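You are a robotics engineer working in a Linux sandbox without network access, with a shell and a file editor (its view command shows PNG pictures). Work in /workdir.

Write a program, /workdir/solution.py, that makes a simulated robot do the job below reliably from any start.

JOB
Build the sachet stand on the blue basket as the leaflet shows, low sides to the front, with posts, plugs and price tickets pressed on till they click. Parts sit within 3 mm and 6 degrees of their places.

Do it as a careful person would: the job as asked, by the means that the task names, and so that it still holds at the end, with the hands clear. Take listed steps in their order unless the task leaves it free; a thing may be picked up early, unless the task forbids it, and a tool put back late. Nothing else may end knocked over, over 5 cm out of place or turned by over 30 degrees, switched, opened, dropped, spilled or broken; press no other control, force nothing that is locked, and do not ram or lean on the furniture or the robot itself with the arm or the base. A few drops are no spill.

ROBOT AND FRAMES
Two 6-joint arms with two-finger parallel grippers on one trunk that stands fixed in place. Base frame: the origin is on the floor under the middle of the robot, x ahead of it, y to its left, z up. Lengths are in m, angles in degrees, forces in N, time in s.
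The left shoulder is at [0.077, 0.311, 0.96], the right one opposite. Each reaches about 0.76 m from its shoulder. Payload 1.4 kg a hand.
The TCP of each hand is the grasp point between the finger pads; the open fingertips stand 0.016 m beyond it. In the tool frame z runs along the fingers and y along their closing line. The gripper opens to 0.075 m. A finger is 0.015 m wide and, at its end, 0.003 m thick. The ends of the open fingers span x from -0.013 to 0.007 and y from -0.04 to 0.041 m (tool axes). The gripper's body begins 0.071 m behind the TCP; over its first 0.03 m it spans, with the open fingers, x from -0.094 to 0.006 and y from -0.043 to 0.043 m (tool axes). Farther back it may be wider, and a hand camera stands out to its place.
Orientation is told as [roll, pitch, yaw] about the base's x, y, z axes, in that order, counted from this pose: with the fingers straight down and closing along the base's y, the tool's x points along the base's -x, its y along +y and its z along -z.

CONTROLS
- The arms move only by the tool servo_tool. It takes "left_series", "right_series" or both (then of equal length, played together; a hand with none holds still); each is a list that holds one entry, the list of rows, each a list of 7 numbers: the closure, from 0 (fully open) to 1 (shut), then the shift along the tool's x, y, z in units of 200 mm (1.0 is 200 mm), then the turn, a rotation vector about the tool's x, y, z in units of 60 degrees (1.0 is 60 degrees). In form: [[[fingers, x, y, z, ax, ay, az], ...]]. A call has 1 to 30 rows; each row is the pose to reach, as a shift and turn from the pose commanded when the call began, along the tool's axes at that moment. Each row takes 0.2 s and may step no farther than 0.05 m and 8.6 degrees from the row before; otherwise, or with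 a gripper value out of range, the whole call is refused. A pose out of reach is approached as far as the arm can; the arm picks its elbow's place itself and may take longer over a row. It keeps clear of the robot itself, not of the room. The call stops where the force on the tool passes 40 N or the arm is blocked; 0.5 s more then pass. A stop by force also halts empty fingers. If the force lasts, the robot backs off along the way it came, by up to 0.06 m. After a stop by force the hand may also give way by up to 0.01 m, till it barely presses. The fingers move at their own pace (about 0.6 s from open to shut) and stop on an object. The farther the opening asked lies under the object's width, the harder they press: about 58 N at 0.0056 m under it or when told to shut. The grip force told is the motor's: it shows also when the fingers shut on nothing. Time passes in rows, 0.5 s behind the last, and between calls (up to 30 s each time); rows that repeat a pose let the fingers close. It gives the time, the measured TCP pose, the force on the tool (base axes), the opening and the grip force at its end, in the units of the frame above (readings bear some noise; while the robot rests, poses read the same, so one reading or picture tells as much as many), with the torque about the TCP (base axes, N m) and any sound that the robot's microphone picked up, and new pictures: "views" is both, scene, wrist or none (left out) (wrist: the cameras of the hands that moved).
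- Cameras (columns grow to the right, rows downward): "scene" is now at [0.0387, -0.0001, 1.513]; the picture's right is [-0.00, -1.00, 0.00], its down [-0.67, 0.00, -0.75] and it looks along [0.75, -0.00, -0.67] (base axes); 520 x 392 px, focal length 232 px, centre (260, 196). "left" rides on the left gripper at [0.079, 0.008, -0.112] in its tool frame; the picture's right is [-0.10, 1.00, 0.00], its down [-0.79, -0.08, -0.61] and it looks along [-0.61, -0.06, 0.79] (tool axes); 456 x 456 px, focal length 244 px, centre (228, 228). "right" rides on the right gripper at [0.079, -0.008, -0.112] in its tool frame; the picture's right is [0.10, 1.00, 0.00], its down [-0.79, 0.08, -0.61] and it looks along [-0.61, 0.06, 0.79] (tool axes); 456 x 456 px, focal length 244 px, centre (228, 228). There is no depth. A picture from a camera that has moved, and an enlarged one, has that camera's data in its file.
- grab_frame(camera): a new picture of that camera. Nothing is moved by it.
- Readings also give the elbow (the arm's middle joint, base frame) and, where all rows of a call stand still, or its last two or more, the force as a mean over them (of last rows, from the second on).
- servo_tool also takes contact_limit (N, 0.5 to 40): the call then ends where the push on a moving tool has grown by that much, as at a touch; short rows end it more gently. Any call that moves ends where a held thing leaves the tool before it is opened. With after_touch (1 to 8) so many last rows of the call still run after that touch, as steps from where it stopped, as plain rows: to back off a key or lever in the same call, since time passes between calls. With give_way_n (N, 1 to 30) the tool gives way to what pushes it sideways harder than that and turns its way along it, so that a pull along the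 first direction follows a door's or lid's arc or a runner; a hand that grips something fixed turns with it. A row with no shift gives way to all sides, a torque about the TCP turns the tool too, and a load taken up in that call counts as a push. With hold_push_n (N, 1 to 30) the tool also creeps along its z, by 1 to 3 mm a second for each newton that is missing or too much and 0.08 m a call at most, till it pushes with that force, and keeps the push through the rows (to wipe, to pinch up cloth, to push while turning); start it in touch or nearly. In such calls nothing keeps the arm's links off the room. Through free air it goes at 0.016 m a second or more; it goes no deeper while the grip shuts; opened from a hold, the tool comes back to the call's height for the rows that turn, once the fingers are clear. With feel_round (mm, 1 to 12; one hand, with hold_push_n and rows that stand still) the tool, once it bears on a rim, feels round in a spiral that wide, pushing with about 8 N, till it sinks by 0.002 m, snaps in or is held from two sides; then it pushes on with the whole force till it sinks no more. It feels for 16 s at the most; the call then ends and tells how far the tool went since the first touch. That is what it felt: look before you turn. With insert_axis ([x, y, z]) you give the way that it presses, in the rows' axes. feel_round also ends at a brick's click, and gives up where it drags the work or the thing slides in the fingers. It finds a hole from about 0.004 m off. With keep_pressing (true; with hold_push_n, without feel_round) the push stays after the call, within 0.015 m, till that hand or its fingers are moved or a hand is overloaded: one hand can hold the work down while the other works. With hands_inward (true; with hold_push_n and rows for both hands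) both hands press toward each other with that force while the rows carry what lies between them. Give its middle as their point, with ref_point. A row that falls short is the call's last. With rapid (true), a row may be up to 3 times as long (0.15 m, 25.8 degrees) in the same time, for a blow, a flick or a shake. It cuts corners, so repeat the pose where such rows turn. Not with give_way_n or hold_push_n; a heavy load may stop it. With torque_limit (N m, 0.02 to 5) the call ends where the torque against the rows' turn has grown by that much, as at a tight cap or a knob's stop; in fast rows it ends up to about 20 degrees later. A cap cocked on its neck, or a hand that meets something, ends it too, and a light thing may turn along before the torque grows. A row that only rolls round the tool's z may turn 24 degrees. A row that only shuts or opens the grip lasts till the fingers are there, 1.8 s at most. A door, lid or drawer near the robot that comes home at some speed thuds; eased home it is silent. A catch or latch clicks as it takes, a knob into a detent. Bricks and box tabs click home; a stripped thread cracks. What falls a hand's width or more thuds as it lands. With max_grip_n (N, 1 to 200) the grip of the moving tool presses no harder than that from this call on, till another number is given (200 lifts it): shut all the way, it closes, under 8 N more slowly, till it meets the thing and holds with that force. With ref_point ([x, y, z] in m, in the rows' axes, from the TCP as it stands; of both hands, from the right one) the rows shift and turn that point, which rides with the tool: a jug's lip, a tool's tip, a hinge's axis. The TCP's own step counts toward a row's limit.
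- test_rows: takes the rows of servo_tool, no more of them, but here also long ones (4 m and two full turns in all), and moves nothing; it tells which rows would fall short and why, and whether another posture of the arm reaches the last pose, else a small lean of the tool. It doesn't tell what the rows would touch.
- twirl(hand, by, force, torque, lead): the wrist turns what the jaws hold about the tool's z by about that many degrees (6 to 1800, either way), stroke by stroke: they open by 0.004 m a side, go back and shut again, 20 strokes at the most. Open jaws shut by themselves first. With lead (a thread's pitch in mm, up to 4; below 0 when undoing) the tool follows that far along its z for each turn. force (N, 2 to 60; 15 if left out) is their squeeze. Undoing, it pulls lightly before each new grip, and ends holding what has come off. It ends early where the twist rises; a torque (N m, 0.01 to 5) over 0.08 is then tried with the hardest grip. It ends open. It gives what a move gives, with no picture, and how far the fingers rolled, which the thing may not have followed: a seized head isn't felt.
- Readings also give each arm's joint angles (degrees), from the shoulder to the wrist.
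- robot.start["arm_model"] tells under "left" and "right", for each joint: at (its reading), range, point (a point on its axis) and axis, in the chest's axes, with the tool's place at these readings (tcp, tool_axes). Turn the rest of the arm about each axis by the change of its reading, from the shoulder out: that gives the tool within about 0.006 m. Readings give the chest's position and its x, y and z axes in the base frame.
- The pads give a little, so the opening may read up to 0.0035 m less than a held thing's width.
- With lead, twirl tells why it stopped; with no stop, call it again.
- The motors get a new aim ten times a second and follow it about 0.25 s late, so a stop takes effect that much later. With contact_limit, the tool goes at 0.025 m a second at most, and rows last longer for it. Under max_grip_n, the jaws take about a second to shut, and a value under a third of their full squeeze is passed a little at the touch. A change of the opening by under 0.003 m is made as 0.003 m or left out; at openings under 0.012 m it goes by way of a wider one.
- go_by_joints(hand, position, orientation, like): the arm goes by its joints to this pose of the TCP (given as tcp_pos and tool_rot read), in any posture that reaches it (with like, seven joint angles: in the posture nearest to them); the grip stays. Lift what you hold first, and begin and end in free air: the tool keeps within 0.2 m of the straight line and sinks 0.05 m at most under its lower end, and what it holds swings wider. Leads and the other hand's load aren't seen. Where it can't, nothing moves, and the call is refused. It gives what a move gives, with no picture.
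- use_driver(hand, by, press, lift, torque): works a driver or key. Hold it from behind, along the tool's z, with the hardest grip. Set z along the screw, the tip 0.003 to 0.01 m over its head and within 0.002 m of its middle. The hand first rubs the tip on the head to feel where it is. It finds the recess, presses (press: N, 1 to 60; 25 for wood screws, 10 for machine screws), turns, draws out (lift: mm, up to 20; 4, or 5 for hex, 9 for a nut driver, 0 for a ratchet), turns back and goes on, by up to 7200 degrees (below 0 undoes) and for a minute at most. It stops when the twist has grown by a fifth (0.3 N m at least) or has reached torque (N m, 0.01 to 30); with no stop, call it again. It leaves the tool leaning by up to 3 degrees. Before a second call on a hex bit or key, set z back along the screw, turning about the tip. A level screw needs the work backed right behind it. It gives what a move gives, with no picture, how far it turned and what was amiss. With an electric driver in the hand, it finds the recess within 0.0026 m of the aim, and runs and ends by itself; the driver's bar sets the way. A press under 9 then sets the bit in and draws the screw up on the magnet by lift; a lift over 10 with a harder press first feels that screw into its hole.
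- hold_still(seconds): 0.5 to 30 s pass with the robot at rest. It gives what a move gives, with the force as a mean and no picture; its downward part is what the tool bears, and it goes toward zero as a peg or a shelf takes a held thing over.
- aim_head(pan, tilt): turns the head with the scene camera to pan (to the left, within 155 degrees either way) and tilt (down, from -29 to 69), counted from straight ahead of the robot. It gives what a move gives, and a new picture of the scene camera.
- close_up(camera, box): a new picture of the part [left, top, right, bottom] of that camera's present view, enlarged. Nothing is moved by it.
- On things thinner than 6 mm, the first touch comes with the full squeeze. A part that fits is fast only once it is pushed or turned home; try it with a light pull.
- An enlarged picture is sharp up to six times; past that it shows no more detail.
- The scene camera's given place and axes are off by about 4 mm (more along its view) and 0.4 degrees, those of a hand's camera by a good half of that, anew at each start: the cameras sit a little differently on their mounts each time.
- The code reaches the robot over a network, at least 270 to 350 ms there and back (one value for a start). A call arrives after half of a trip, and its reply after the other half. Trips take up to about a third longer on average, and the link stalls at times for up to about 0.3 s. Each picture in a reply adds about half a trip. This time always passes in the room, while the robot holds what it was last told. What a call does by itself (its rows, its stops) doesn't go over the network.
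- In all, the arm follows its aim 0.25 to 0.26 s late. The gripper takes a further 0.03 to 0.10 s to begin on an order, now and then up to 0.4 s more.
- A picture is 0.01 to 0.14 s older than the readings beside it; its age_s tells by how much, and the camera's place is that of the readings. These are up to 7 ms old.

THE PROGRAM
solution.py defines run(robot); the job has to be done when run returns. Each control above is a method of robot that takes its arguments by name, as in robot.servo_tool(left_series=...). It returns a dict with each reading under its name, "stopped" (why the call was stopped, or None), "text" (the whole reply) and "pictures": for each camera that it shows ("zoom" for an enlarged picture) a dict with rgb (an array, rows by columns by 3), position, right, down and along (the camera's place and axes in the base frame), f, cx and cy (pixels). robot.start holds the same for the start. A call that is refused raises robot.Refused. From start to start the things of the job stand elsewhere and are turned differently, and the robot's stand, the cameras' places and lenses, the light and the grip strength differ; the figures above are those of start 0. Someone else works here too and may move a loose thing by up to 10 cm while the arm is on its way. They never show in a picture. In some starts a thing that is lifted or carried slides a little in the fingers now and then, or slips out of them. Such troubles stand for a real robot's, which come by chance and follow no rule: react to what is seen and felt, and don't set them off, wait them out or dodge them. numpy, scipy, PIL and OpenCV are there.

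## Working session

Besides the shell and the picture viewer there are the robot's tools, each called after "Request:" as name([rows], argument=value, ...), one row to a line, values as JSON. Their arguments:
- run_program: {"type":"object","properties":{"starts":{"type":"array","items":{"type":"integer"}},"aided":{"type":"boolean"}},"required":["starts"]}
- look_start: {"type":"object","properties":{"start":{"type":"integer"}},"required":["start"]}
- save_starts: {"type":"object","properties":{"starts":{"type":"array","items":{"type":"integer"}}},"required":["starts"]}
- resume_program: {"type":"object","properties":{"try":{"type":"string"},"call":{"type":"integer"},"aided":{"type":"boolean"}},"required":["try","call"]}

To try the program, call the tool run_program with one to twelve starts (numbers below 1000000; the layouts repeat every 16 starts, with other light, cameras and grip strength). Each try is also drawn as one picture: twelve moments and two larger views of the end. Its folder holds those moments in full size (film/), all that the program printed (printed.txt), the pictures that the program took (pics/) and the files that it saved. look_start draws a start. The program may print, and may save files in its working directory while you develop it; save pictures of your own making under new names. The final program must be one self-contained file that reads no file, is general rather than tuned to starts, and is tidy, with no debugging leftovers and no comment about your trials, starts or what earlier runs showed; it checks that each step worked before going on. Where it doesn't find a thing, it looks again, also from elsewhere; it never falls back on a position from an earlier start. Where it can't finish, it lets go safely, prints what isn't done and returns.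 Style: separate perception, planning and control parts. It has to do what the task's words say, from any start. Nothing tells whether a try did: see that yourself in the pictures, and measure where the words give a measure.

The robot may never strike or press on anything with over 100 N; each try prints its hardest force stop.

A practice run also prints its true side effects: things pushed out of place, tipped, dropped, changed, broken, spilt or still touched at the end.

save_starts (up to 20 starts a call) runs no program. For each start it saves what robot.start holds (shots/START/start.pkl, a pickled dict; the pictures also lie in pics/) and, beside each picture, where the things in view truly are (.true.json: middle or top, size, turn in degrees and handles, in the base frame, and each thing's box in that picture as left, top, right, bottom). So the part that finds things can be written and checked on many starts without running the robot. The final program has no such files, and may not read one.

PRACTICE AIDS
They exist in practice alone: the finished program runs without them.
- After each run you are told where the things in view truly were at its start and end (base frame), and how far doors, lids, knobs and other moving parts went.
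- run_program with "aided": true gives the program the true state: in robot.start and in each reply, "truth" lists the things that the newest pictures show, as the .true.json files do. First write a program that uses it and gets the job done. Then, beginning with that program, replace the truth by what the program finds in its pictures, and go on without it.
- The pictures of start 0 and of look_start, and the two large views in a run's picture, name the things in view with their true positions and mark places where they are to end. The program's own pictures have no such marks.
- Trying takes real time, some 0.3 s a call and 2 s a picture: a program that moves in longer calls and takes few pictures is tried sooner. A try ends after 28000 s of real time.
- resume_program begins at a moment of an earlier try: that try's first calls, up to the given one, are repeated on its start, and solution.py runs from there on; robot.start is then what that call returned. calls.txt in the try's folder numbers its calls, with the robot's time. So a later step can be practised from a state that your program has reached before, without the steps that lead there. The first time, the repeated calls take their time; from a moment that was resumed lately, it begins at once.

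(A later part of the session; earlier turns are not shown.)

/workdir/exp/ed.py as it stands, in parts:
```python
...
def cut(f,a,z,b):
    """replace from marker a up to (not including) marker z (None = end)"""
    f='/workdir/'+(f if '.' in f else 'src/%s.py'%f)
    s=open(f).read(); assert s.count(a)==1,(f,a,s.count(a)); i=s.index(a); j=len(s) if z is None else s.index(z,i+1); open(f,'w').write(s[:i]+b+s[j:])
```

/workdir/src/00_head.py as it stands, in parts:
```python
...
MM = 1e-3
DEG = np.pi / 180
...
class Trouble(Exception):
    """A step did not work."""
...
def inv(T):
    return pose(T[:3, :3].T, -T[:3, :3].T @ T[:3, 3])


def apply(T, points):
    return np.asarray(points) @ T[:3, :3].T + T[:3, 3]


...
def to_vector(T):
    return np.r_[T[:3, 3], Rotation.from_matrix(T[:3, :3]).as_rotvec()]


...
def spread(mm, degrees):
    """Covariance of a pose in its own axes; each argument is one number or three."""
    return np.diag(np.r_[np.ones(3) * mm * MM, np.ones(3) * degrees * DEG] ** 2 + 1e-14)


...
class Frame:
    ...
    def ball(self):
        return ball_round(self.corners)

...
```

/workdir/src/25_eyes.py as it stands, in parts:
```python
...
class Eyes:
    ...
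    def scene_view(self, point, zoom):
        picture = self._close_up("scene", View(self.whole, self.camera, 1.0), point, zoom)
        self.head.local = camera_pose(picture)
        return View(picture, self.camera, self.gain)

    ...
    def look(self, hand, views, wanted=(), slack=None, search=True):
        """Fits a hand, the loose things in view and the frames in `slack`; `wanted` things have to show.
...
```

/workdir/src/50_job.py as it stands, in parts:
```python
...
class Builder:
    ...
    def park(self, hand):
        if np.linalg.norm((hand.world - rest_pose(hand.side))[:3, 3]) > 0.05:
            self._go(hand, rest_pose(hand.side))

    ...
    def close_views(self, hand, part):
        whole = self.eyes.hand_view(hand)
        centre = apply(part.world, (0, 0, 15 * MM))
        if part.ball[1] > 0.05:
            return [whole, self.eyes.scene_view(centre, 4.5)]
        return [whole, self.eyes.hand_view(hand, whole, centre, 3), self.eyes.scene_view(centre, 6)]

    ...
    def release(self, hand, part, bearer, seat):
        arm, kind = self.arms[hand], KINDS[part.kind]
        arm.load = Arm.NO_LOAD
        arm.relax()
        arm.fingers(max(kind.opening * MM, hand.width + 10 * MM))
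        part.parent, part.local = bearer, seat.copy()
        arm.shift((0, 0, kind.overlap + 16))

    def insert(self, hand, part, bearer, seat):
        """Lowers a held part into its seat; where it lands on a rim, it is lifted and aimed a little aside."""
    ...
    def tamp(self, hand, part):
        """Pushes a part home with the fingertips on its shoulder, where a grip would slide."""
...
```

```bash
cd /workdir && cat src/50_job*
```

```text
# ======================================================================================
# The job
# ======================================================================================

class Builder:
    PATIENCE = 7
    LEAST_BEND = 31
    TAPS = ((0, 0), (-1, 0), (1, 0), (-0.5, 1.2), (0.5, -1.2), (-2, 0), (2, 0))

    def __init__(self, robot):
        self.bench = Bench()
        self.hands = [Hand(side, robot.start) for side in HANDS]
        self.arms = {hand: Arm(robot, hand) for hand in self.hands}
        for arm, partner in itertools.permutations(self.arms.values()):
            arm.partner = partner
        self.eyes = Eyes(robot, self.bench, self.hands)
        self.done = 0
        self.home = self.plan = self.relay = None
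        self.setbacks = 0

    def get_ready(self):
        for arm in self.arms.values():
            arm.follow([inverse(arm.side, rest_pose(arm.side))])
        self.eyes.survey()
        for hand in self.hands:
            self.insist(self.meet, hand)

    def meet(self, hand):
        self.travel(hand, viewing_pose(hand.side))
        if not self.eyes.meet(hand):
            raise Trouble(f"the {hand.side} hand's camera does not show the kit")

    def take_stock(self):
        """Takes the hands out of the way and looks where everything is."""
        for hand in self.hands:
            self.park(hand)
        self.eyes.survey()

    def park(self, hand):
        if np.linalg.norm((hand.world - rest_pose(hand.side))[:3, 3]) > 0.05:
            self._go(hand, rest_pose(hand.side))

    def travel(self, hand, goal):
        for other in self.hands:
            if other is not hand and not self.bench.group(other):
                self.park(other)
        self._go(hand, goal)

    def _go(self, hand, goal):
        arm, carried = self.arms[hand], self.bench.group(hand)
        obstacles = [thing for thing in self.eyes.known() if thing not in carried] + arm.partner.hand.bodies
        sweep = Sweep(hand, hand.width, obstacles, carried)
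        if sweep.room(hand.world) < 0.8:
            up, back = shift_mm(0, 0, 35) @ hand.world, hand.world @ shift_mm(0, 0, -35)
            arm.line(up if carried or sweep.room(up) > min(sweep.room(back), 0.8) else back)
        route = plan_route(sweep, goal)
        if route is None:
            raise Trouble(f"there is no free way for the {hand.side} hand")
        arm.follow(route[1:])

    def build(self):
        for kind, colour, bearer, at in list(leaflet_steps())[self.done:]:
            parts = [thing for thing in self.bench.things
                     if (thing.kind, thing.colour) == (kind, colour) and not thing.rides_on(self.bench.stand)]
            part = min(parts, key=lambda part: part.world[1, 3])
            self.insist(self.mount, part, self.bench.baskets[bearer], shift_mm(*at))
            self.done += 1
            self.insist(self.put_stand_back)
        self.review()

    def review(self):
        """Looks, with the hands clear, whether all parts are still on the stand."""
        self.take_stock()
        view = self.eyes.scene_view(self.bench.stand.world[:3, 3] + 0.15 * UP, 4)
        self.eyes.look(self.hands[0], [view], self.bench.group(self.bench.stand), search=False)

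    def insist(self, action, *arguments):
        """Carries out an action; after trouble it looks at everything again and tries anew."""
        for self.setbacks in itertools.count():
            try:
                if self.eyes.unsure:
                    self.take_stock()
                return action(*arguments)
            except Trouble as trouble:
                self.eyes.unsure = True
                self.check_grips()
                if self.setbacks == self.PATIENCE:
                    raise
                print(f"{trouble}; looking again")

    def check_grips(self):
        for hand, arm in self.arms.items():
            for part in self.bench.group(hand):
                with contextlib.suppress(Stopped):
                    arm.fingers(0)
                if hand.width < 0.8 * MM:
                    print(f"the {part.name} has slipped out of the {hand.side} hand")
                    arm.load = Arm.NO_LOAD
                    part.attach(None)
                    self.eyes.missing.add(part)

    def mount(self, part, bearer, seat):
        if bearer.root in self.eyes.missing:
            raise Trouble(f"the {bearer.root.name} was not found")
        if part.root not in self.hands:
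            if part.root in self.eyes.missing or self.setbacks > 1:
                self.seek(part)
            plan = self.choose(part, bearer, seat)
            part.local = part.local @ plan.source_turn
            self.pick(part, plan)
        elif part.kind in FLAT_ON_PADS and part.root is self.plan.hand:
            self.travel(part.root, viewing_pose(part.root.side))
            self.inspect(part)
        if part.root is not self.plan.hand:
            self.hand_over(part, self.relay)
        if self.setbacks and (plan := self.prepare(part, bearer, seat)) is not NO_PLAN:
            self.plan = plan
        self.place(part.root, part, bearer, seat @ self.plan.seat_turn)

    def seek(self, part):
        """Looks closely for a part, from the head and from a hand, wherever it may have got to."""
        for place, overview in self.eyes.sightings(part):
            views = [overview]
            for hand, T in list(lookouts(self.hands, place, self.eyes.known()))[:2]:
                self.travel(hand, T)
                views.append(self.eyes.still(hand, place, 4 * part.ball[1] + 0.06))
            if self.eyes.recognise(part, views, place):
                return
        if part.root in self.eyes.missing:
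            self.uncover(part)
            raise Trouble(f"the {part.name} was not found")

    def uncover(self, part):
        """Slides the stand aside if it hides much of the table where a part was lost."""
        def outlook(_limit=None):
            return NO_PLAN._replace(cost=HARD_MOVE * self.eyes.share_hidden(part))

        slide = plan_help([self.bench.stand], outlook, self.hands, self.bench, outlook().cost, 0)
        if slide.handle:
            self.slide(slide)

    def prepare(self, part, bearer, seat):
        """Plans a part's way to its seat with one hand, sliding a basket first where that helps."""
        def best_plan(limit=np.inf, things=None):
            return plan_move(part, bearer.world @ seat, self.hands, things or self.eyes.known(), bearer.root, limit)

        plan = best_plan()
        if plan.cost > 2 * EASY_MOVE and (part.root in self.hands or lean_of(part.world) < 45):
            baskets = [basket for basket in self.bench.baskets.values() if basket in (part.root, bearer.root)]
            least = best_plan(things=[part.root]).cost if part.root.name == "header rack" else EASY_MOVE
            slide = plan_help(baskets, best_plan, self.hands, self.bench, plan.cost, least)
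            if slide.handle:
                self.slide(slide)
                return best_plan()
        return plan

    def prepare_relay(self, part, bearer, seat):
        """Plans a fallen part's way to its seat with both hands, sliding the stand away from it if need be."""
        def best_pinch(limit):
            return (plan_pinches(part, self.hands, things, limit) + [NO_PLAN])[0]

        things, stand = self.eyes.known(), self.bench.stand
        if best_pinch(HARD_MOVE) is NO_PLAN:
            slide = plan_help([stand], best_pinch, self.hands, self.bench, HARD_MOVE)
            if slide.handle:
                self.slide(slide)
        firsts = plan_pinches(part, self.hands, things)
        for place in [stand.world] + [self.home] * (self.home is not None):
            with stand.imagined_at(place):
                relay = plan_relay(part, firsts, bearer.world @ seat, self.hands, things)
            if relay:
                return relay
        return None

    def choose(self, part, bearer, seat):
        """Settles on a part's way to its seat, with one hand or else with both; gives the plan for picking it up."""
        self.plan = self.prepare(part, bearer, seat)
        if self.plan is not NO_PLAN:
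            return self.plan
        self.relay = None if part.parent else self.prepare_relay(part, bearer, seat)
        if not self.relay:
            raise Trouble(f"no hand can take the {part.name}")
        self.plan = self.relay.second
        return self.relay.first

    def put_stand_back(self):
        stand = self.bench.stand
        for _ in range(4):
            away = np.eye(4) if self.home is None else inv(self.home) @ stand.world
            if np.linalg.norm(away[:3, 3]) < 35 * MM and abs(yaw_of(away)) < 18:
                return
            goals = [between(stand.world, self.home, share) for share in (1, 0.5)]
            slides = [slide for goal in goals if (slide := plan_slide(stand, goal, self.hands, self.bench)).handle]
            if slides:
                self.slide(slides[0])
        raise Trouble("the stand cannot be slid back")

    def slide(self, slide):
        """Slides a basket, with all that it bears, over the table."""
        handle, basket, hand = slide.handle, slide.handle.parent, slide.plan.hand
        arm, kind = self.arms[hand], slide.plan.kind
        if basket is self.bench.stand and self.home is None:
            self.home = basket.world
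        handle.local = handle.local @ slide.plan.source_turn
        self.park(arm.partner.hand)
        self.take_hold(handle, slide.plan)
        held = inv(hand.world) @ basket.world
        arm.line(slide.goal @ inv(held), 0.5)
        arm.relax()
        arm.fingers(kind.opening * MM)
        moved = hand.world @ held
        basket.put(on_table(*moved[:2, 3], yaw_of(moved)))
        basket.doubt = spread([5, 5, 0], [0, 0, 3])
        arm.line(standing_off(kind, hand.world, kind.overlap + 28))
        self.eyes.look(hand, self.close_views(hand, basket), [basket])

    def take_hold(self, part, plan):
        hand, arm, kind, eyes = plan.hand, self.arms[plan.hand], plan.kind, self.eyes

        def at(mm):
            return standing_off(kind, part.world @ plan.grasp, mm)

        arm.fingers(kind.opening * MM)
        self.travel(hand, at(kind.overlap + 28))
        eyes.look(hand, [eyes.hand_view(hand)], [part])
        if joint_room(hand.joints_for(at(0))) < 5:
            raise Trouble(f"the {part.name} is out of the {hand.side} hand's reach")
        arm.settle(at(kind.overlap + 8), 2.0)
        arm.line(at(5))
        eyes.look(hand, [eyes.hand_view(hand)], [] if self.setbacks else [part], search=False)
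        arm.settle(at(0), 1.0)
        if np.ptp(apply(part.world, part.corners)[:, 2]) < 8 * MM:
            arm.bear(at(0), -3 * UP, FINGERTIP)
        arm.fingers(0)
        if not -3.5 < hand.width / MM - kind.width < 0.5 or hand.width < 0.8 * MM:
            arm.fingers(kind.opening * MM)
            raise Trouble(f"the fingers did not close on the {part.name}")

    def grip(self, part, plan):
        """Takes hold of a part, which rides on the hand from then on."""
        hand = plan.hand
        self.take_hold(part, plan)
        if part.root not in self.hands:
            part.source = part.resting_place()
        hand.grip.local = np.eye(4)
        part.attach(hand.grip)
        squared = to_vector(part.local @ plan.grasp)
        squared[OFF_PADS] = 0
        part.local = from_vector(squared) @ inv(plan.grasp)
        self.arms[hand].load = (plan.kind.weight, apply(part.local, part.ball[0]))

    def pick(self, part, plan):
        self.grip(part, plan)
        start = plan.hand.world
        for rise in (8, plan.kind.depth + 4, plan.kind.depth + 30):
            self.arms[plan.hand].line(shift_mm(0, 0, rise) @ start)
        self.inspect(part)

    def hand_over(self, part, relay):
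        """Passes a part from the hand that picked it up to the one that can put it in."""
        giver, arm, second = relay.first.hand, self.arms[relay.first.hand], relay.second
        self.travel(giver, relay.meeting @ inv(part.world) @ giver.world)
        giver.distrust()
        self.inspect(part)
        self.grip(part, second._replace(kind=second.kind._replace(back=99), grasp=second.source_turn @ second.grasp))
        part.local, arm.load = part.local @ second.source_turn, Arm.NO_LOAD
        arm.fingers(relay.first.kind.opening * MM)
        arm.line(giver.world @ shift_mm(0, 0, -50))
        giver.distrust()
        self.inspect(part)

    def inspect(self, part):
        """Looks how a part lies in the fingers."""
        hand, doubt = part.root, KINDS[part.kind].creep + (1.6 if self.setbacks else 0.8)
        self.eyes.look(hand, self.close_views(hand, part), [part], {hand.grip: doubt ** 2 * Eyes.GRIP_PLAY})

    def close_views(self, hand, part):
        whole = self.eyes.hand_view(hand)
        centre = apply(part.world, (0, 0, 15 * MM))
        if part.ball[1] > 0.05:
            return [whole, self.eyes.scene_view(centre, 4.5)]
        return [whole, self.eyes.hand_view(hand, whole, centre, 3), self.eyes.scene_view(centre, 6)]

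    def place(self, hand, part, bearer, seat):
        """Puts a held part in its seat. It has to click there or, if it is not of that kind, be seen to sit."""
        arm, kind = self.arms[hand], KINDS[part.kind]
        arm.clicked = False
        self.insert(hand, part, bearer, seat)
        if kind.shoulder:
            arm.press(apply(inv(hand.world), part.world[:3, 3]))
        self.release(hand, part, bearer, seat)
        if not arm.clicked:
            self.eyes.look(hand, self.close_views(hand, part), [part], {part: spread([1, 1, 4], 2)})
            if kind.shoulder:
                self.tamp(hand, part)
            else:
                self.check_seat(hand, part, seat)
        part.local = seat.copy()

    def check_seat(self, hand, part, seat):
        """Whether a divider is between its guides shows only from above, with the hand out of the way."""
        def sits():
            miss = to_vector(inv(seat) @ part.local)
            return np.linalg.norm(miss[:3]) < 2.5 * MM and np.linalg.norm(miss[3:] / (4, 4, 2.2)) < DEG

        if part.kind == "divider" and sits():
            self.park(hand)
            part.local, view = seat.copy(), self.eyes.scene_view(apply(part.world, part.ball[0]), 6)
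            self.eyes.look(hand, [view], [part], {part: spread([0.5, 4, 0.5], [2, 0.5, 2.5])})
        if not sits():
            raise Trouble(f"the {part.name} does not sit in its place")

    def release(self, hand, part, bearer, seat):
        arm, kind = self.arms[hand], KINDS[part.kind]
        arm.load = Arm.NO_LOAD
        arm.relax()
        arm.fingers(max(kind.opening * MM, hand.width + 10 * MM))
        part.parent, part.local = bearer, seat.copy()
        arm.shift((0, 0, kind.overlap + 16))

    def insert(self, hand, part, bearer, seat):
        """Lowers a held part into its seat; where it lands on a rim, it is lifted and aimed a little aside."""
        arm, kind, eyes = self.arms[hand], KINDS[part.kind], self.eyes
        feet = np.array([(x, y, 0) for x, y in kind.feet]) * MM
        way_in, aim = {"divider": (-6, 1.4), "ticket": (0, -0.3)}.get(part.kind, (0, 0))

        def held():
            return inv(hand.world) @ part.world

        def at(*mm):
            return bearer.world @ shift_mm(*mm) @ seat @ inv(held())

        def offset():
            return (apply(inv(bearer.world), part.world[:3, 3]) - seat[:3, 3]) / MM

        def entered():
            return offset()[2] < kind.depth - 4.5

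        self.travel(hand, at(way_in, 0, kind.depth + 28))
        eyes.look(hand, [eyes.hand_view(hand)], [part, bearer])
        if elbow_bend(hand, at(aim, 0, 0)) < self.LEAST_BEND and not self.setbacks:
            raise Trouble(f"the {part.name}'s place is at the end of the {hand.side} arm's reach")
        arm.line(at(way_in, 0, kind.depth + 10))
        for x, y in self.TAPS:
            eyes.look(hand, self.close_views(hand, part), [part, bearer], search=False)
            arm.settle(at(x + aim, y, kind.depth + 3.5), kind.within, apply(held(), feet))
            for way in (7, 4, 3):
                if not entered():
                    arm.shift((0, 0, -way), 0.5)
            if not entered() and offset()[2] < kind.depth - 1.2:
                arm.bear(hand.world, -6 * UP, apply(held(), (0, inv(held())[1, 3], 0)))
            if entered():
                break
            arm.relax()
            arm.line(at(0, 0, kind.depth + 8))
        else:
            raise Trouble(f"the {part.name} does not find its way in")
        for left in (12, 2.5, 4.5):
            if offset()[2] > left:
                arm.shift((0, 0, -min(offset()[2] - 0.5, 12)), 0.7)
        if offset()[2] > 7:
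            raise Trouble(f"the {part.name} sticks on its way in")
        for _ in range(3 if kind.shoulder and not arm.clicked else 0):
            eyes.look(hand, [eyes.hand_view(hand)], search=False)
            x, y, z = offset()
            if abs(x) > 3.5 or abs(z) > 7:
                raise Trouble(f"the {part.name} went down beside its place")
            if part.kind != "ticket" or abs(y) < 1.5:
                break
            arm.settle(at(x, 0, z + 1), 0.8)

    def tamp(self, hand, part):
        """Pushes a part home with the fingertips on its shoulder, where a grip would slide."""
        arm, kind = self.arms[hand], KINDS[part.kind]
        T = hand.world.copy()
        T[:3, 3] += apply(part.world, (0, 0, kind.shoulder * MM)) - apply(T, FINGERTIP)
        arm.settle(shift_mm(0, 0, 6) @ T, 1.0)
        arm.fingers((11 if part.kind == "post" else 4) * MM)
        arm.line(shift_mm(0, 0, -1) @ T, 0.5)
        arm.press(FINGERTIP, 33, 2.5)
        arm.shift((0, 0, 30))
        if not arm.clicked:
            raise Trouble(f"the {part.name} did not click")

    def give_up(self):
        """Puts down what the hands hold and takes them out of the way."""
        for hand in self.hands:
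            for part in self.bench.group(hand):
                with contextlib.suppress(Trouble):
                    self.insist(self.put_down, hand, part)
        for action in (self.put_stand_back, self.take_stock):
            with contextlib.suppress(Trouble):
                self.insist(action)

    def put_down(self, hand, part):
        """Returns a held part to its rack or, where that fails, sets it on a free spot of the table."""
        arm, rack, place = self.arms[hand], part.source.parent, part.source.local
        if part.root is not hand:
            return
        if rack and not self.setbacks:
            self.insert(hand, part, rack, place)
        else:
            others = [thing for thing in self.eyes.known() if thing is not part]
            goal = free_spot(Sweep(hand, hand.width, others, [part]))
            self.travel(hand, shift_mm(0, 0, 70) @ goal)
            arm.line(goal, 0.6)
            rack, place = None, part.world
        self.release(hand, part, rack, place)


def run(robot):
    builder = Builder(robot)
    try:
        builder.get_ready()
        builder.build()
        print("the stand is built")
    except (Trouble, robot.Refused) as trouble:
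        print(f"cannot go on: {trouble}")
        for kind, colour, bearer, _ in list(leaflet_steps())[builder.done:]:
            print(f"not done: {colour} {kind} on the {bearer} basket")
        builder.give_up()
```

```bash
cd /workdir && cat src/25_eyes*; cat exp/t73s.py; ls exp/out | head -50 | tr '\n' ' '; ps aux | grep python | head
```

```text
def likely_places(view, thing, bodies, known):
    """Vacant places on the table at which a thing's colours fit the view, the best first."""
    grid = np.mgrid[0.34:0.96:0.01, -0.62:0.62:0.01].reshape(2, -1).T
    grid = np.c_[grid, np.full(len(grid), TABLE_Z + 12 * MM)]
    pixels = view.project(grid)[0]
    amount = view.lookup(COLOURS.index(thing.colour), pixels, 8) * view.shows(pixels)
    amount *= np.isinf(view.cast(pixels, known)[0])
    shifts = np.c_[np.mgrid[-48:49:4, -60:61:4].reshape(2, -1).T * MM, np.zeros(25 * 31)]
    yaws = range(-90, 90, 12) if thing.kind == "plug rack" else range(-50, 51, 10)
    found = []
    while amount.max() > 0.2 and len(found) < 10 * len(yaws):
        seed = grid[amount.argmax()]
        amount[np.linalg.norm(grid - seed, axis=1) < 0.07] = 0
        moves = view.project(seed + shifts)[0] - view.project(seed)[0]
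        vacant = clearance(seed + shifts, known) > 10 * MM
        for yaw in yaws:
            thing.put(on_table(*seed[:2], yaw))
            outline = view.project(np.vstack([apply(body.world, body.corners) for body in bodies]))[0]
            (left, top), (right, bottom) = outline.min(0) - 6, outline.max(0) + 6
            window = np.mgrid[left:right:34j, top:bottom:22j].reshape(2, -1).T
            colours = view.cast(window, bodies)[1]
            overlaps = [np.zeros(len(moves))]
            for colour in np.unique(colours[colours < WHITE]):
                seen = view.lookup(colour, window + moves[:, None], 1)
                shared = seen @ (colours == colour)
                overlaps.append(shared / (seen.sum(1) + np.sum(colours == colour) - shared))
            score = np.mean(overlaps, axis=0) * vacant
            found.append((score.max(), *(seed + shifts[score.argmax()])[:2], yaw))
    return [on_table(*place[1:]) for place in sorted(found, reverse=True)[:4]]


def white_balance(picture, camera, scene):
    """Gains that give the bare table in a picture its known colour."""
    view = View(picture, camera, 1.0)
    grid = np.mgrid[0.42:0.8:0.01, -0.5:0.5:0.01].reshape(2, -1).T
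    pixels, depth = view.project(np.c_[grid, np.full(len(grid), TABLE_Z)])
    pixels = pixels[view.shows(pixels) & (depth > 0.05)]
    rgb = view.sample(pixels[None, np.isinf(view.cast(pixels, scene)[0])])[0]
    rgb = rgb[np.argsort(rgb.min(1))[int(0.45 * len(rgb)):int(0.9 * len(rgb))]]
    gain = TABLE_RGB / np.median(rgb, axis=0)
    return gain / np.sqrt(gain.mean())


def read_pose(reply, side):
    rotation = Rotation.from_euler("xyz", reply[side + "_tool_rot"], degrees=True).as_matrix()
    return pose(rotation @ FINGERS_DOWN, reply[side + "_tcp_pos"])


class Hand(Frame):
    """Where a hand truly is: its joint angles, corrected by a Kalman filter that learns from pictures.

    The filter's state holds an offset and a slope for each joint, a small motion of the whole arm
    about the middle of the table and a small motion of the tool.
    """

    SIGMA = np.r_[np.full(6, 2.5 * DEG), np.full(6, 0.006), np.sqrt(np.diag(spread([15, 5, 4], [0.4, 0.8, 0.1]))),
                  np.sqrt(np.diag(spread(1.5, 0.2)))]
    WANDER = np.array([0.2, 0.25, 0.3, 0.4, 0.4, 0.4]) * DEG
    MIDDLE = np.array([0, 40, 80, 20, 0, 0]) * DEG
    PIVOT = on_table(0.6, 0, 0)

    def __init__(self, side, reply):
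        super().__init__(side, palm())
        self.side = side
        mount = inv(read_pose(reply, side)) @ camera_pose(reply["pictures"][side])
        self.camera = Frame("camera", camera_case(), mount, self)
        self.fingers = [Frame("finger", finger(k), parent=self) for k in both(1)]
        self.links = [Frame("link", solids) for solids in arm_links()]
        self.bodies = [self, self.camera, *self.fingers, *self.links]
        self.grip = Frame("grip", parent=self)
        self.gain = np.ones(3)
        self.q = self.seen_at = inverse(side, read_pose(reply, side))
        self.width = reply[side + "_grip_width"]
        self.covariance = np.diag(self.SIGMA ** 2)
        self._believe(np.zeros(24))
        self.learn(spread(9, 3.5))

    def pose_at(self, q):
        return self.base @ forward(self.side, q + self._errors(q)) @ self.tool

    def links_at(self, q):
        return [self.base @ T for T in chain(self.side, q + self._errors(q))[1:4]]

    def joints_for(self, T):
        """The joint angles at which the hand truly has this pose."""
        true = inverse(self.side, inv(self.base) @ T @ inv(self.tool))
        return true - self._errors(true - self._errors(true))

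    def moved(self, q, width):
        self.q, self.width, self.local = q, width, self.pose_at(q)
        for link, T in zip(self.links, self.links_at(q)):
            link.local = T
        for jaw, k in zip(self.fingers, both(1)):
            jaw.local = pose(None, (0, k * width / 2, 0))

    @contextlib.contextmanager
    def imagined(self):
        """Lets a plan move the hand in thought."""
        q, width = self.q, self.width
        yield
        self.moved(q, width)

    def doubt(self):
        """Covariance of the present pose; it grows with the way gone since the last look."""
        way = np.linalg.norm(self.q - self.seen_at) / (40 * DEG)
        self.covariance[:6, :6] += np.diag(self.WANDER ** 2) * np.clip(way, 0.1, 1.0)
        self.seen_at = self.q
        return self._effect() @ self.covariance @ self._effect().T

    def distrust(self):
        """Allows for the errors of a posture unlike those of the last looks."""
        self.covariance[:6, :6] += 6 * np.diag(self.WANDER ** 2)

    def learn(self, left_over):
        """Takes in the pose to which a fit has moved this frame, with its covariance."""
        seen, effect = self.local, self._effect()
        before = effect @ self.covariance @ effect.T
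        gain = self.covariance @ effect.T @ np.linalg.inv(before)
        for _ in range(3):
            self._believe(self.state + gain @ to_vector(inv(self.pose_at(self.q)) @ seen))
        self.covariance -= gain @ (before - left_over) @ gain.T

    def _believe(self, state):
        self.state, self.tool = state, from_vector(state[18:])
        self.base = self.PIVOT @ from_vector(state[12:18]) @ inv(self.PIVOT)
        self.moved(self.q, self.width)

    def _errors(self, q):
        return self.state[:6] + self.state[6:12] * (q - self.MIDDLE)

    def _effect(self):
        """Motion of the hand along and about its own axes per unit of the state."""
        J, T = jacobian(self.side, self.q + self._errors(self.q)), inv(self.PIVOT) @ self.pose_at(self.q)
        back = T[:3, :3].T
        whole = np.block([[back, back @ np.cross(np.eye(3), T[:3, 3]).T], [0 * back, back]])
        return np.c_[J, J * (self.q - self.MIDDLE), whole, np.eye(6)]


class Eyes:
    """Takes the pictures and keeps the bench and the hands in agreement with them."""

    HEAD_AIMS = ((-5, 52), (-22, 55), (12, 49))
    SETTLING = spread([1.0, 1.0, 0.05], [0.03, 0.03, 0.5])
    GRIP_PLAY = spread([1, 0.45, 1], [1, 1.3, 1])
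    SLIDING = spread([3.5, 0, 3.5], [0, 6, 0])
    ROCKING = spread([0, 0.6, 0], [3, 0, 3])

    def __init__(self, robot, bench, hands):
        self.robot, self.bench, self.hands = robot, bench, hands
        self.head = Frame("head")
        self.camera = Frame("scene camera", parent=self.head)
        self.camera_doubt = spread([4, 4, 7], 0.5)
        self.whole, self.gain = None, None
        self.missing = set(bench.loose())
        self.unsure = False

    def arms(self):
        return [body for hand in self.hands for body in hand.bodies]

    def known(self):
        return [thing for thing in self.bench.things if thing.root not in self.missing]

    def scene(self):
        return self.known() + self.arms()

    def aim(self, pan, tilt):
        self.whole = self.robot.aim_head(pan=pan, tilt=tilt)["pictures"]["scene"]
        self.head.local = camera_pose(self.whole)
        self.gain = white_balance(self.whole, self.camera, self.arms())

    def scene_view(self, point, zoom):
        picture = self._close_up("scene", View(self.whole, self.camera, 1.0), point, zoom)
        self.head.local = camera_pose(picture)
        return View(picture, self.camera, self.gain)

    def hand_view(self, hand, whole=None, point=None, zoom=None):
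        if whole is None:
            picture = self.robot.grab_frame(camera=hand.side)["pictures"][hand.side]
        else:
            picture = self._close_up(hand.side, whole, point, zoom)
        return View(picture, hand.camera, hand.gain)

    def still(self, hand, point, span):
        """A hand's close view of `span` metres round a point, which stays valid when the hand moves on."""
        whole = self.hand_view(hand)
        self.look(hand, [whole])
        view = self.hand_view(hand, whole, point, max(whole.size[0] / whole.f * whole.project(point)[1] / span, 1))
        view.camera = Frame("camera", local=hand.camera.world)
        return view

    def _close_up(self, camera, whole, point, zoom):
        half = whole.size / zoom / 2
        centre = np.clip(whole.project(np.asarray(point))[0], half, whole.size - half)
        window = np.round(np.r_[centre - half, centre + half]).astype(int).tolist()
        return self.robot.close_up(camera=camera, box=window)["pictures"]["zoom"]

    def survey(self):
        """Finds the baskets and racks with the head's camera, turning the head for those that it misses."""
        self.missing, self.unsure = set(self.bench.loose()), False
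        sought = [thing for thing in self.bench.bases if thing in self.missing]
        for pan, tilt in self.HEAD_AIMS:
            self.aim(pan, tilt)
            overview, views = self.scene_view((0.62, 0.009 * pan, TABLE_Z), 410 / self.whole["f"]), []
            for anew, thing in itertools.product((False, True), sought):
                if thing in self.missing and self._find(thing, overview, views, anew):
                    self.missing.remove(thing)
            found = [thing for thing in sought if thing not in self.missing]
            loose = {thing: spread([5, 5, 0], [0, 0, 2]) for thing in found}
            Fit(views, self.known(), self.scene(), {self.camera: self.camera_doubt, **loose}).run(False)
            self.camera_doubt = spread(0.3, 0.03)
            for thing in found:
                thing.doubt = self.SETTLING
            if found == sought:
                break
        if (pan, tilt) != self.HEAD_AIMS[0]:
            self.aim(*self.HEAD_AIMS[0])

    def _find(self, thing, overview, views, anew):
        """Looks for a thing where it was last seen or, `anew`, wherever its colours show."""
        bodies, was = self.bench.group(thing), thing.world
        places = [was] if overview.share_shown(thing) and was[2, 3] else []
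        best = (0.0, was)
        for place in (likely_places(overview, thing, bodies, self.scene()) if anew else []) + places:
            thing.put(place)
            if not any(view.share_shown(thing) == 1 for view in views):
                views.append(self.scene_view(place[:3, 3], 4))
            view = max(views, key=lambda v: v.share_shown(thing))
            fit = Fit([view], bodies, bodies + self.scene(), {thing: spread([6, 6, 4], [0.3, 0.3, 6])}).run()
            best = max(best, (fit.support()[0], thing.world), key=lambda sighting: sighting[0])
            if best[0] > 0.75:
                break
        if best[0] < (0.5 if anew else 0.75):
            thing.put(was)
            hidden = bool(places) and not anew and fit.support()[1] < 60 and not fit.misses()
            return hidden
        eye, seen = self.camera.world[:3, 3], best[1][:3, 3]
        thing.put(on_table(*(eye + (seen - eye) * (eye[2] - TABLE_Z) / (eye[2] - seen[2]))[:2], yaw_of(best[1])))
        return True

    def sightings(self, part):
        """Places at which a lost part may lie, the likeliest first, each with a close view from the head."""
        scene, spots = [body for body in self.scene() if body is not part], []
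        for y in (-0.36, 0, 0.36):
            spots += Patches(self.scene_view((0.58, y, TABLE_Z), 3.3), part, scene).spots(2.5 * part.ball[1])
        places = [apply(part.source.world, part.ball[0])]
        for _, place in sorted(spots, key=lambda spot: (0.1 + np.hypot(*(spot[1] - part.world[:3, 3])[:2])) / spot[0]):
            if np.linalg.norm(places - place, axis=1).min() > 25 * MM:
                places.append(place)
        return [(place, self.scene_view(place, 6)) for place in places[:4] if place[2] > TABLE_Z]

    def share_hidden(self, part):
        """How much of the table round the last known place of a part the stand hides from the head."""
        view, (middle, radius) = View(self.whole, self.camera, 1.0), part.ball
        grid = apply(part.world, middle)[:2] + np.mgrid[-1:1:7j, -1:1:15j].reshape(2, -1).T * (radius + 20 * MM)
        pixels = view.project(np.c_[grid, np.full(len(grid), TABLE_Z)])[0]
        return np.isfinite(view.cast(pixels, self.bench.group(self.bench.stand))[0]).mean()

    def recognise(self, part, views, place):
        """Whether the views show a lost part at its source or near a place. If so, it is put there."""
        scene, was = [thing for thing in self.known() if thing is not part], (part.parent, part.local)
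        part.parent, part.local = part.source.parent, part.source.local
        if not Fit(views, [part], scene + [part], {part: spread([2, 2, 1], 2)}).run().confirms(0.8):
            part.attach(None)
            if not fit_fallen(part, views, scene, place).confirms(0.68):
                part.parent, part.local = was
                return False
        part.doubt = spread(1.5, 2.5)
        self.missing.discard(part)
        return True

    def meet(self, hand):
        """First look through a hand's camera: its colours, its mount and the hand's true pose."""
        picture = self.robot.grab_frame(camera=hand.side)["pictures"][hand.side]
        hand.gain = white_balance(picture, hand.camera, self.scene())
        view = View(picture, hand.camera, hand.gain)
        doubt = hand.doubt()
        for _ in range(3):
            fit = Fit([view], self.known(), self.scene(), {hand: doubt}).run()
            if fit.support()[0] > 0.65:
                loose = {hand: doubt, hand.camera: spread([2, 2, 3], 0.25)}
                fit = Fit([view], self.known() + hand.fingers, self.scene(), loose).run(False).run(False)
                hand.learn(fit.covariance(hand) + spread(1, 0.2))
                return True
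        return False

    def look(self, hand, views, wanted=(), slack=None, search=True):
        """Fits a hand, the loose things in view and the frames in `slack`; `wanted` things have to show.

        Where the hand's picture leaves a doubt about them, the head's camera is asked too.
        A held part is taken to have slid in the fingers only where that suits the pictures much better;
        one that lies flat on the pads cannot have left their plane.
        """
        shown = [thing for thing in self.known() if any(view.share_shown(thing) for view in views)]
        roots = [thing for thing in self.bench.loose() if any(body.root is thing for body in shown)]
        loose = {one: one.doubt() for one in self.hands if one is hand or any(thing.root is one for thing in wanted)}
        loose |= {hand.grip: KINDS[part.kind].creep ** 2 * self.GRIP_PLAY for part in self.bench.group(hand)}
        loose |= {thing: thing.doubt + self.SETTLING for thing in roots} | (slack or {})
        fit = Fit(views, shown, self.scene(), loose).run(search)
        if fit.support()[0] < 0.72 or any(fit.doubts(thing) for thing in wanted):
            if search and wanted and len(views) == 1:
                fit.undo()
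                return self.look(hand, [*views, self.scene_view(wanted[-1].world[:3, 3], 4.5)], wanted, slack)
            steady = {hand.grip, *roots} - {thing.root for thing in wanted}
            fit = fit.or_wider({frame: 12 * doubt for frame, doubt in loose.items() if frame not in steady}, 0.01)
        for part in self.bench.group(hand):
            flat = part.kind in FLAT_ON_PADS
            fit = fit.or_wider({hand.grip: self.SLIDING + self.ROCKING * (0.01 if flat else 1)}, 0.13, part)
            if flat and np.abs(to_vector(hand.grip.local)[OFF_PADS] / (MM, DEG, DEG)).max() > 1:
                hand.grip.local = fit.anchors[fit.frames.index(hand.grip)]
        strays = [thing for thing in roots if fit.misses(*self.bench.group(thing))]
        self.unsure |= bool(strays)
        lost = [thing for thing in wanted if fit.misses(thing) or thing.root in strays]
        if lost or fit.misses(least=0.5):
            fit.undo()
            raise Trouble(f"the {lost[0].name if lost else 'kit'} is not where it was")
        hand.learn(fit.covariance(hand))
        for thing in roots:
            thing.doubt = fit.covariance(thing)
        return fit


from off import *
np.set_printoptions(suppress=True,precision=1,linewidth=200)
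rows=sum([pickle.load(open(f,'rb')) for f in sorted(glob.glob('/workdir/exp/out/%s_*'%sys.argv[2]))],[])
for kind in {r[2] for r in rows}&{'ticket','post','plug'}:
    rr=[r[3][-1] for r in rows if r[2]==kind and len(r[3])==5]; E=np.array([r['off'] for r in rr]); a=np.radians([r['yaw'] for r in rr])
    E=np.stack([E[...,0]*np.cos(a)+E[...,1]*np.sin(a),-E[...,0]*np.sin(a)+E[...,1]*np.cos(a),E[...,2]],-1)
    print(kind,len(rr),'mean',np.round(E.mean(0),2).tolist(),'sd',np.round(E.std(0),2).tolist(),'max',np.abs(E[:,:2]).max(0))
for run,step,kind,looks in rows:
    for n,l in enumerate(looks):
        g=l['log']
        if l['err'] or g and g[1] and (g[2] or g[1][0]-g[0][0]>float(sys.argv[1]) or g[0][0]<.6): print(run[9:],step,kind,n,l['key'],'%.2f/%d -> %.2f/%d'%(*g[0],*g[1]),'TAKEN' if g[2] else '',g[3],l['err'])
agent     8256  0.0  0.0   4320  2648 ?        S    06:17   0:00 grep python
```

```bash
cd /workdir && cat exp/opt_div.py exp/opt.py; cat exp/t73.py; ls runs bak
```

```text
_LAST=globals().get('_LAST',2); _wrong=set()
_insert0=Builder.insert
def _insert(self,hand,part,bearer,seat):
    if part.kind=='divider' and self.done not in _wrong:
        _wrong.add(self.done); mode=globals().get('_DMODE',int(abs(self.bench.stand.world[0,3])*1e7)%6)
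        off=[shift_mm(0,7.5,0),shift_mm(0,-7.5,0),shift_mm(0,3.6,0)@pose(turn('z',3.6)),shift_mm(0,-3.6,0)@pose(turn('z',3.6)),shift_mm(0,-12,0),shift_mm(0,10,0)][mode]
        print('   WRONG mode',mode); _insert0(self,hand,part,bearer,off@seat)
        if mode>3:
            F=part.world; self.arms[hand].line(F@pose(turn('x',(14 if mode==4 else -14)*np.sign(F[0,0])))@inv(F)@hand.world)
        return
    return _insert0(self,hand,part,bearer,seat)
Builder.insert=_insert
Builder.PATIENCE=4

"""replays the held-part looks with the present look(), carrying the in-grip pose forward"""
from off import *
steps=list(S.leaflet_steps())
ow=S.Fit.or_wider; LOG=[]
def spy(s,loose,margin,*bodies):
    run0=S.Fit.run; got=[]
    def r(f,*a): run0(f,*a); got.append((f.support(*bodies),[fr.local.copy() for fr in loose],[a for a,fr in zip(f.anchors,f.frames) if fr in loose])); return f
    S.Fit.run=r; out=ow(s,loose,margin,*bodies); S.Fit.run=run0
    if bodies: LOG.append((s.support(*bodies),got and got[-1][0],out is not s,S.to_vector(S.inv(got[-1][2][0])@got[-1][1][0])*np.repeat([1e3,57.3],3) if got else None))
    return out
S.Fit.or_wider=spy
for run in sys.argv[1:]:
    R=Run(run); rows=[]; seq={}
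    for key in R.snaps:
        if key.startswith('step'): step=int(key[4:])
        if key.startswith('fit'): seq.setdefault(step,[]).append(key)
    for step,keys in seq.items():
        kind,colour,bearer,at=steps[step]; n=0; G=None; looks=[]
        if kind not in os.environ.get('KINDS',kind): continue
        for key in keys:
            b=R.builder(key); held=b.bench.group(*b.hands)
            if not held: continue
            part=held[0]; hand,views=R.views(b,key); B=b.bench.baskets[bearer]
            if hand is not part.root: continue
            old=hand.grip.local.copy()
            if G is not None: hand.grip.local=G
            del LOG[:]; err=''
            try:
                if n==0: pass
                elif n==1: b.eyes.look(hand,views,[part],{hand.grip:(S.KINDS[kind].creep+.8)**2*S.Eyes.GRIP_PLAY})
                else: b.eyes.look(hand,views,[part,B] if len(views)>1 else [],search=n==2)
            except S.Trouble as t: err=str(t)
            G=hand.grip.local.copy(); n+=1; seat=B.world@S.shift_mm(*at)
            looks.append(dict(key=key,log=LOG[-1] if LOG else None,err=err,G=G,old=old,off=S.apply(S.inv(seat)@part.world,(0,0,.006))*1e3-(0,0,6),yaw=S.yaw_of(S.inv(seat)@part.world),nv=len(views)))
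        rows.append((run,step,kind,looks))
    pickle.dump(rows,open('/workdir/exp/out/%s_%s.pkl'%(os.environ['TAG'],run),'wb'))
bak:
final_028.py
final_031.py
src_011
src_014
src_015a
src_017
src_019
src_021
src_023
src_024a
src_024b
src_026
src_030

runs:
003_start11
004_start11
005_start11
006_start11
007_start0
007_start10
007_start3
007_start5
008_start0
009_start0
009_start3
010_start11
011_start11
012_start0
012_start10
012_start12
012_start14
012_start3
012_start4
013_start3
014_start0
014_start1
014_start10
014_start12
014_start14
014_start2
014_start4
014_start5
015_start0
015_start10
015_start12
015_start9
016_start0
017_start0
018_start0
018_start13
018_start14
018_start16
018_start3
018_start32
018_start48
018_start6
019_start17
019_start18
019_start19
019_start20
019_start21
019_start22
019_start23
019_start24
019_start25
019_start26
019_start27
019_start28
020_start1
020_start2
020_start4
020_start5
021_start0
021_start11
021_start13
021_start3
021_start6
021_start9
022_start0
022_start11
022_start6
022_start9
023_start29
023_start30
023_start31
023_start33
023_start34
023_start35
023_start36
023_start37
023_start38
023_start39
023_start40
023_start41
024_start42
024_start43
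024_start44
024_start45
024_start46
024_start47
024_start49
024_start50
024_start51
024_start52
024_start56
024_start64
025_start42
026_start42
027_start160
027_start161
027_start162
027_start163
027_start164
027_start165
027_start166
027_start168
027_start169
027_start171
027_start172
027_start173
028_start53
028_start58
029_start161
030_start161
031_start65
031_start66
031_start67
031_start68
031_start69
031_start70
031_start71
031_start72
031_start73
031_start74
031_start75
031_start76
032_start72
033_start160
033_start161
033_start162
033_start163
033_start164
033_start165
033_start166
033_start168
033_start169
033_start172
```

```bash
cd /workdir && cp -r src bak/src_033 && cat > /tmp/e1.py <<'EOF'
import sys; sys.path.insert(0,'/workdir/exp')
from ed import *
cut('50_job','''        if not arm.clicked:
            self.eyes.look(hand, self.close_views(hand, part), [part], {part: spread([1, 1, 4], 2)})
''','''    def release(self''','''        if not arm.clicked:
            self.look_at_seat(hand, part)
            miss = to_vector(inv(seat) @ part.local)
            if kind.shoulder:
                self.tamp(hand, part)
            elif np.linalg.norm(miss[:3]) > 2.5 * MM or np.linalg.norm(miss[3:] / (4, 4, 2.2)) > DEG:
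                raise Trouble(f"the {part.name} does not sit in its place")
        part.local = seat.copy()

    def look_at_seat(self, hand, part):
        """Whether a divider is between its guides shows only from above, with the hand out of the way."""
        if part.kind == "divider":
            self.park(hand)
            view = self.eyes.scene_view(apply(part.world, part.ball[0]), 6)
            self.eyes.look(hand, [view], [part], {part: spread([0.5, 4, 1], [2, 0.5, 2.5])})
        else:
            self.eyes.look(hand, self.close_views(hand, part), [part], {part: spread([1, 1, 4], 2)})

''')
EOF
cat exp/ed.py; ./py /tmp/e1.py; grep -n -A28 "def place" src/50_job*; cat dev.py
```

```text
def sub(f,a,b,n=1):
    f='/workdir/'+(f if '.' in f else 'src/%s.py'%f)
    s=open(f).read(); assert s.count(a)>=1,(f,a); assert n==0 or s.count(a)==1,('many',f,a); open(f,'w').write(s.replace(a,b))
def cut(f,a,z,b):
    """replace from marker a up to (not including) marker z (None = end)"""
    f='/workdir/'+(f if '.' in f else 'src/%s.py'%f)
    s=open(f).read(); assert s.count(a)==1,(f,a,s.count(a)); i=s.index(a); j=len(s) if z is None else s.index(z,i+1); open(f,'w').write(s[:i]+b+s[j:])
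284:    def place(self, hand, part, bearer, seat):
285-        """Puts a held part in its seat. It has to click there or, if it is not of that kind, be seen to sit."""
286-        arm, kind = self.arms[hand], KINDS[part.kind]
287-        arm.clicked = False
288-        self.insert(hand, part, bearer, seat)
289-        if kind.shoulder:
290-            arm.press(apply(inv(hand.world), part.world[:3, 3]))
291-        self.release(hand, part, bearer, seat)
292-        if not arm.clicked:
293-            self.look_at_seat(hand, part)
294-            miss = to_vector(inv(seat) @ part.local)
295-            if kind.shoulder:
296-                self.tamp(hand, part)
297-            elif np.linalg.norm(miss[:3]) > 2.5 * MM or np.linalg.norm(miss[3:] / (4, 4, 2.2)) > DEG:
298-                raise Trouble(f"the {part.name} does not sit in its place")
299-        part.local = seat.copy()
300-
301-    def look_at_seat(self, hand, part):
302-        """Whether a divider is between its guides shows only from above, with the hand out of the way."""
303-        if part.kind == "divider":
304-            self.park(hand)
305-            view = self.eyes.scene_view(apply(part.world, part.ball[0]), 6)
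306-            self.eyes.look(hand, [view], [part], {part: spread([0.5, 4, 1], [2, 0.5, 2.5])})
307-        else:
308-            self.eyes.look(hand, self.close_views(hand, part), [part], {part: spread([1, 1, 4], 2)})
309-
310-    def release(self, hand, part, bearer, seat):
311-        arm, kind = self.arms[hand], KINDS[part.kind]
312-        arm.load = Arm.NO_LOAD
# ---- development hooks ----
import pickle as _pk, time as _tm, traceback as _tb, os as _os
np.set_printoptions(suppress=True, precision=2, linewidth=200)
_D = dict(call=0, pic=0, log=[], n=0, truth=[])
class _Rec:
    def __init__(s, robot): s._r = robot; s.start = robot.start; s.Refused = robot.Refused
    def __getattr__(s, name):
        def f(**kw):
            r = getattr(s._r, name)(**kw); _D['call'] += 1
            if r.get('pictures'): _D['pic'] += 1
            if r.get('truth'): _D['truth'] = r['truth']
            _D['log'].append((name, kw, {**r, 'pictures': {k: {**p, 'rgb': None} for k, p in r.get('pictures', {}).items()}}))
            if 'time' in r: _D['last'] = r
            extra = [l for l in r['text'].split('\n') if any(w in l for w in ('sound', 'click', 'thud', 'heard', 'short', 'left the', 'reach'))]
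            if r['stopped'] or extra: print('   !! call', _D['call'], r['stopped'] or '', extra)
            return r
        return f
def _overlay(fit, view, k=1.5):
    im = (255 * (np.clip(view.rgb, 0, 255)[:, :, ::-1] / 255) ** 0.8).astype(np.uint8)
    im = cv2.resize(im, None, fx=k, fy=k, interpolation=cv2.INTER_CUBIC)
    for e, h in fit.matches:
        if e.view is view:
            uv = (view.project(apply(e.body.world, e.points))[0] + 0.5) * k - 0.5
            for q, ok in zip(uv, h): cv2.circle(im, (int(q[0] * 16), int(q[1] * 16)), 16, (255, 255, 0) if ok else (255, 0, 255), -1, cv2.LINE_AA, 4)
    return im
_run0 = Fit.run
def _run(s, *a, **k):
    t = _tm.process_time(); _run0(s, *a, **k); _D['n'] += 1
    if not s.views: return s
    ims = [_overlay(s, v) for v in s.views]; H = max(i.shape[0] for i in ims)
    cv2.imwrite('fit%03d.jpg' % _D['n'], np.hstack([np.pad(i, ((0, H - i.shape[0]), (0, 4), (0, 0))) for i in ims]))
    out = []
    for f, a0 in zip(s.frames, s.anchors):
        v = to_vector(inv(a0) @ f.local); b = [x for x in s.bodies if x.rides_on(f)]
        sh, n = s.support(*b) if b else (0, 0)
        if isinstance(f, Thing): out.append('%s %.2f/%d %.1f' % (f.name[:6], sh, n, np.linalg.norm(v[:3]) * 1e3))
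        else: out.append('%s %s%s' % (f.name, np.round(v[:3] * 1e3, 1), np.round(v[3:] / DEG, 1)) + (' %.2f/%d' % (sh, n) if n and not isinstance(f, Hand) else ''))
    print('   fit%03d c%d p%d %.1fs %.2f/%d |' % (_D['n'], _D['call'], _D['pic'], _tm.process_time() - t, *s.support()), ' | '.join(out))
    return s
Fit.run = _run
_job = run
def run(robot):
    t = _tm.time()
    try: _job(_Rec(robot))
    except Exception: print(_tb.format_exc())
    _pk.dump((dict(robot.start), _D['log']), open('log.pkl', 'wb'))
    print('calls', _D['call'], 'pics', _D['pic'], 'real %.0f s' % (_tm.time() - t), 'cpu %.0f' % _tm.process_time(), ' ' * 2500)
if 'Builder' in globals():
    _LAST = globals().get('_LAST', 99)
    def _restore(h): h._believe(h.state)
    def _dump(b):
        fr = b.bench.things + [h.grip for h in b.hands]
        return dict(call=_D['call'], b={k: v for k, v in vars(b).items() if k in ('done', 'home')},
            things=[(t.local, t.doubt, None if t.parent is None else fr.index(t.parent)) for t in b.bench.things],
            hands=[({k: getattr(h, k) for k in ('state', 'covariance', 'gain', 'q', 'seen_at', 'width')}, h.camera.local, h.grip.local,
                    {k: getattr(b.arms[h], k) for k in ('command', 'load', 'closure', 'adrift', 'motors', 'lag')}) for h in b.hands],
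            eyes=({k: getattr(b.eyes, k) for k in ('camera_doubt', 'gain')}, {**b.eyes.whole, 'rgb': None}, b.eyes.head.local, b.eyes.camera.local, [fr.index(t) for t in b.eyes.missing]))
    def _load(b, d):
        fr = b.bench.things + [h.grip for h in b.hands]; vars(b).update(d['b'])
        for t, (l, c, p) in zip(b.bench.things, d['things']): t.local, t.doubt, t.parent = l.copy(), c, None if p is None else fr[p]
        for h, (v, c, g, a) in zip(b.hands, d['hands']):
            vars(h).update({k: np.copy(x) if isinstance(x, np.ndarray) else x for k, x in v.items()}); h.camera.local, h.grip.local = c, g; vars(b.arms[h]).update(a); _restore(h)
        v, w, b.eyes.head.local, b.eyes.camera.local, m = d['eyes']; vars(b.eyes).update(v)
        b.eyes.whole = {**w, 'rgb': np.zeros((392, 520, 3))}; b.eyes.missing = {fr[k] for k in m}
    _init0 = Builder.__init__
    def _init(s, robot):
        _D['b'] = s
        if '_SNAP' not in globals(): return _init0(s, robot)
        import base64
        d = _pk.loads(base64.b64decode(_SNAP)); _D['call'] = d['call']; _D['last'] = d['last']
        pic = dict(right=[1, 0, 0], down=[0, 1, 0], along=[0, 0, 1], position=[0, 0, 0])
        robot.start = {**d['last'], 'pictures': dict(left=pic, right=pic)}
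        _init0(s, robot); _load(s, d); s.get_ready = lambda: None
    Builder.__init__ = _init
    def _snap(name):
        with open('snaps.pkl', 'ab') as f: _pk.dump((name, {**_dump(_D['b']), 'pic': _D['pic'], 'last': {k: v for k, v in _D['last'].items() if k not in ('pictures', 'text', 'truth')}}), f)
    _mount0 = Builder.mount
    def _mount(s, part, bearer, seat, *a, **k):
        print('=== step', s.done, part.name, 'call', _D['call'], 'time', _D['last']['time'], 'cpu %.0f' % _tm.process_time())
        _snap('step%d' % s.done); _D['part'] = (part, bearer, seat)
        if s.done >= _LAST: raise RuntimeError('dev stop')
        return _mount0(s, part, bearer, seat, *a, **k)
    Builder.mount = _mount
    _look0 = Eyes.look
    def _look(s, *a, **k):
        _snap('fit%03d' % (_D['n'] + 1)); r = _look0(s, *a, **k); _say('seen'); return r
    Eyes.look = _look
    _survey0 = Eyes.survey
    def _survey(s, *a, **k):
        if s.whole: _snap('survey%d' % _D['call'])
        r = _survey0(s, *a, **k); print('   survey: missing', [t.name for t in s.missing]); return r
    Eyes.survey = _survey
    def _say(tag, arm=None):
        if 'part' not in _D: return
        part, bearer, seat = _D['part']; M = inv(bearer.world @ seat) @ part.world
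        if np.linalg.norm(M[:3, 3]) > 0.045: return
        yaw = (yaw_of(M) + KINDS[part.kind].symmetry / 2) % KINDS[part.kind].symmetry - KINDS[part.kind].symmetry / 2
        print('     %s c%d' % (tag, _D['call']), np.round(M[:3, 3] / MM, 1), np.round([M[0, 2] / DEG, M[1, 2] / DEG, yaw], 1), 'F', _D['last'][arm.side + '_force'] if arm else '')
    def _hook(name):
        f0 = getattr(Arm, name)
        def f(s, *a, **k):
            c = _D['call']; r = f0(s, *a, **k)
            if name == 'settle':
                m = to_vector(inv(a[0]) @ s.hand.world); print('   settle', _D['call'] - c, np.round(a[0][:3, :3] @ m[:3] / MM, 1), np.round(m[3:] / DEG, 1))
            if name == 'fingers' and a[0] == 0: print('   width', s.hand.width)
            _say(name + (' %.0f' % np.linalg.norm(a[1]) if name == 'bear' else ''), s); return r
        setattr(Arm, name, f)
    for _n in ('settle', 'shift', 'bear', 'fingers'): _hook(_n)
    _hold0 = Builder.take_hold
    def _hold(s, part, plan):
        hand, grasp = plan.hand, plan.grasp
        print('   hold', hand.side, part.name, 'tilt %.0f' % (180 - lean_of(grasp)), 'hd %.0f' % yaw_of(grasp @ pose(turn('y', 180))), np.round(grasp[:3, 3] / MM), 'w', plan.kind.width, 'q', np.round(hand.joints_for(part.world @ grasp) / DEG))
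        return _hold0(s, part, plan)
    _rec0 = Eyes.recognise
    def _rec(s, part, views, place):
        _snap('rec%d' % _D['call']); Fit.run = _run0
        _pk.dump((part.name, place, [(np.clip(v.rgb, 0, 255).astype(np.uint8), v.camera.world, v.f, v.centre) for v in views]), open('rec%d.pkl' % _D['call'], 'wb'))
        r = _rec0(s, part, views, place); Fit.run = _run
        print('   recognise c%d' % _D['call'], r, len(views), 'views', np.round(place / MM), '->', np.round(apply(part.world, part.ball[0]) / MM), 'lean %.0f' % lean_of(part.world), part.parent and part.parent.name)
        Fit(views, [part], s.known(), {part: spread(0.01, 0.01)}).run(False)
        return r
    Eyes.recognise = _rec
    Builder.take_hold = _hold
```

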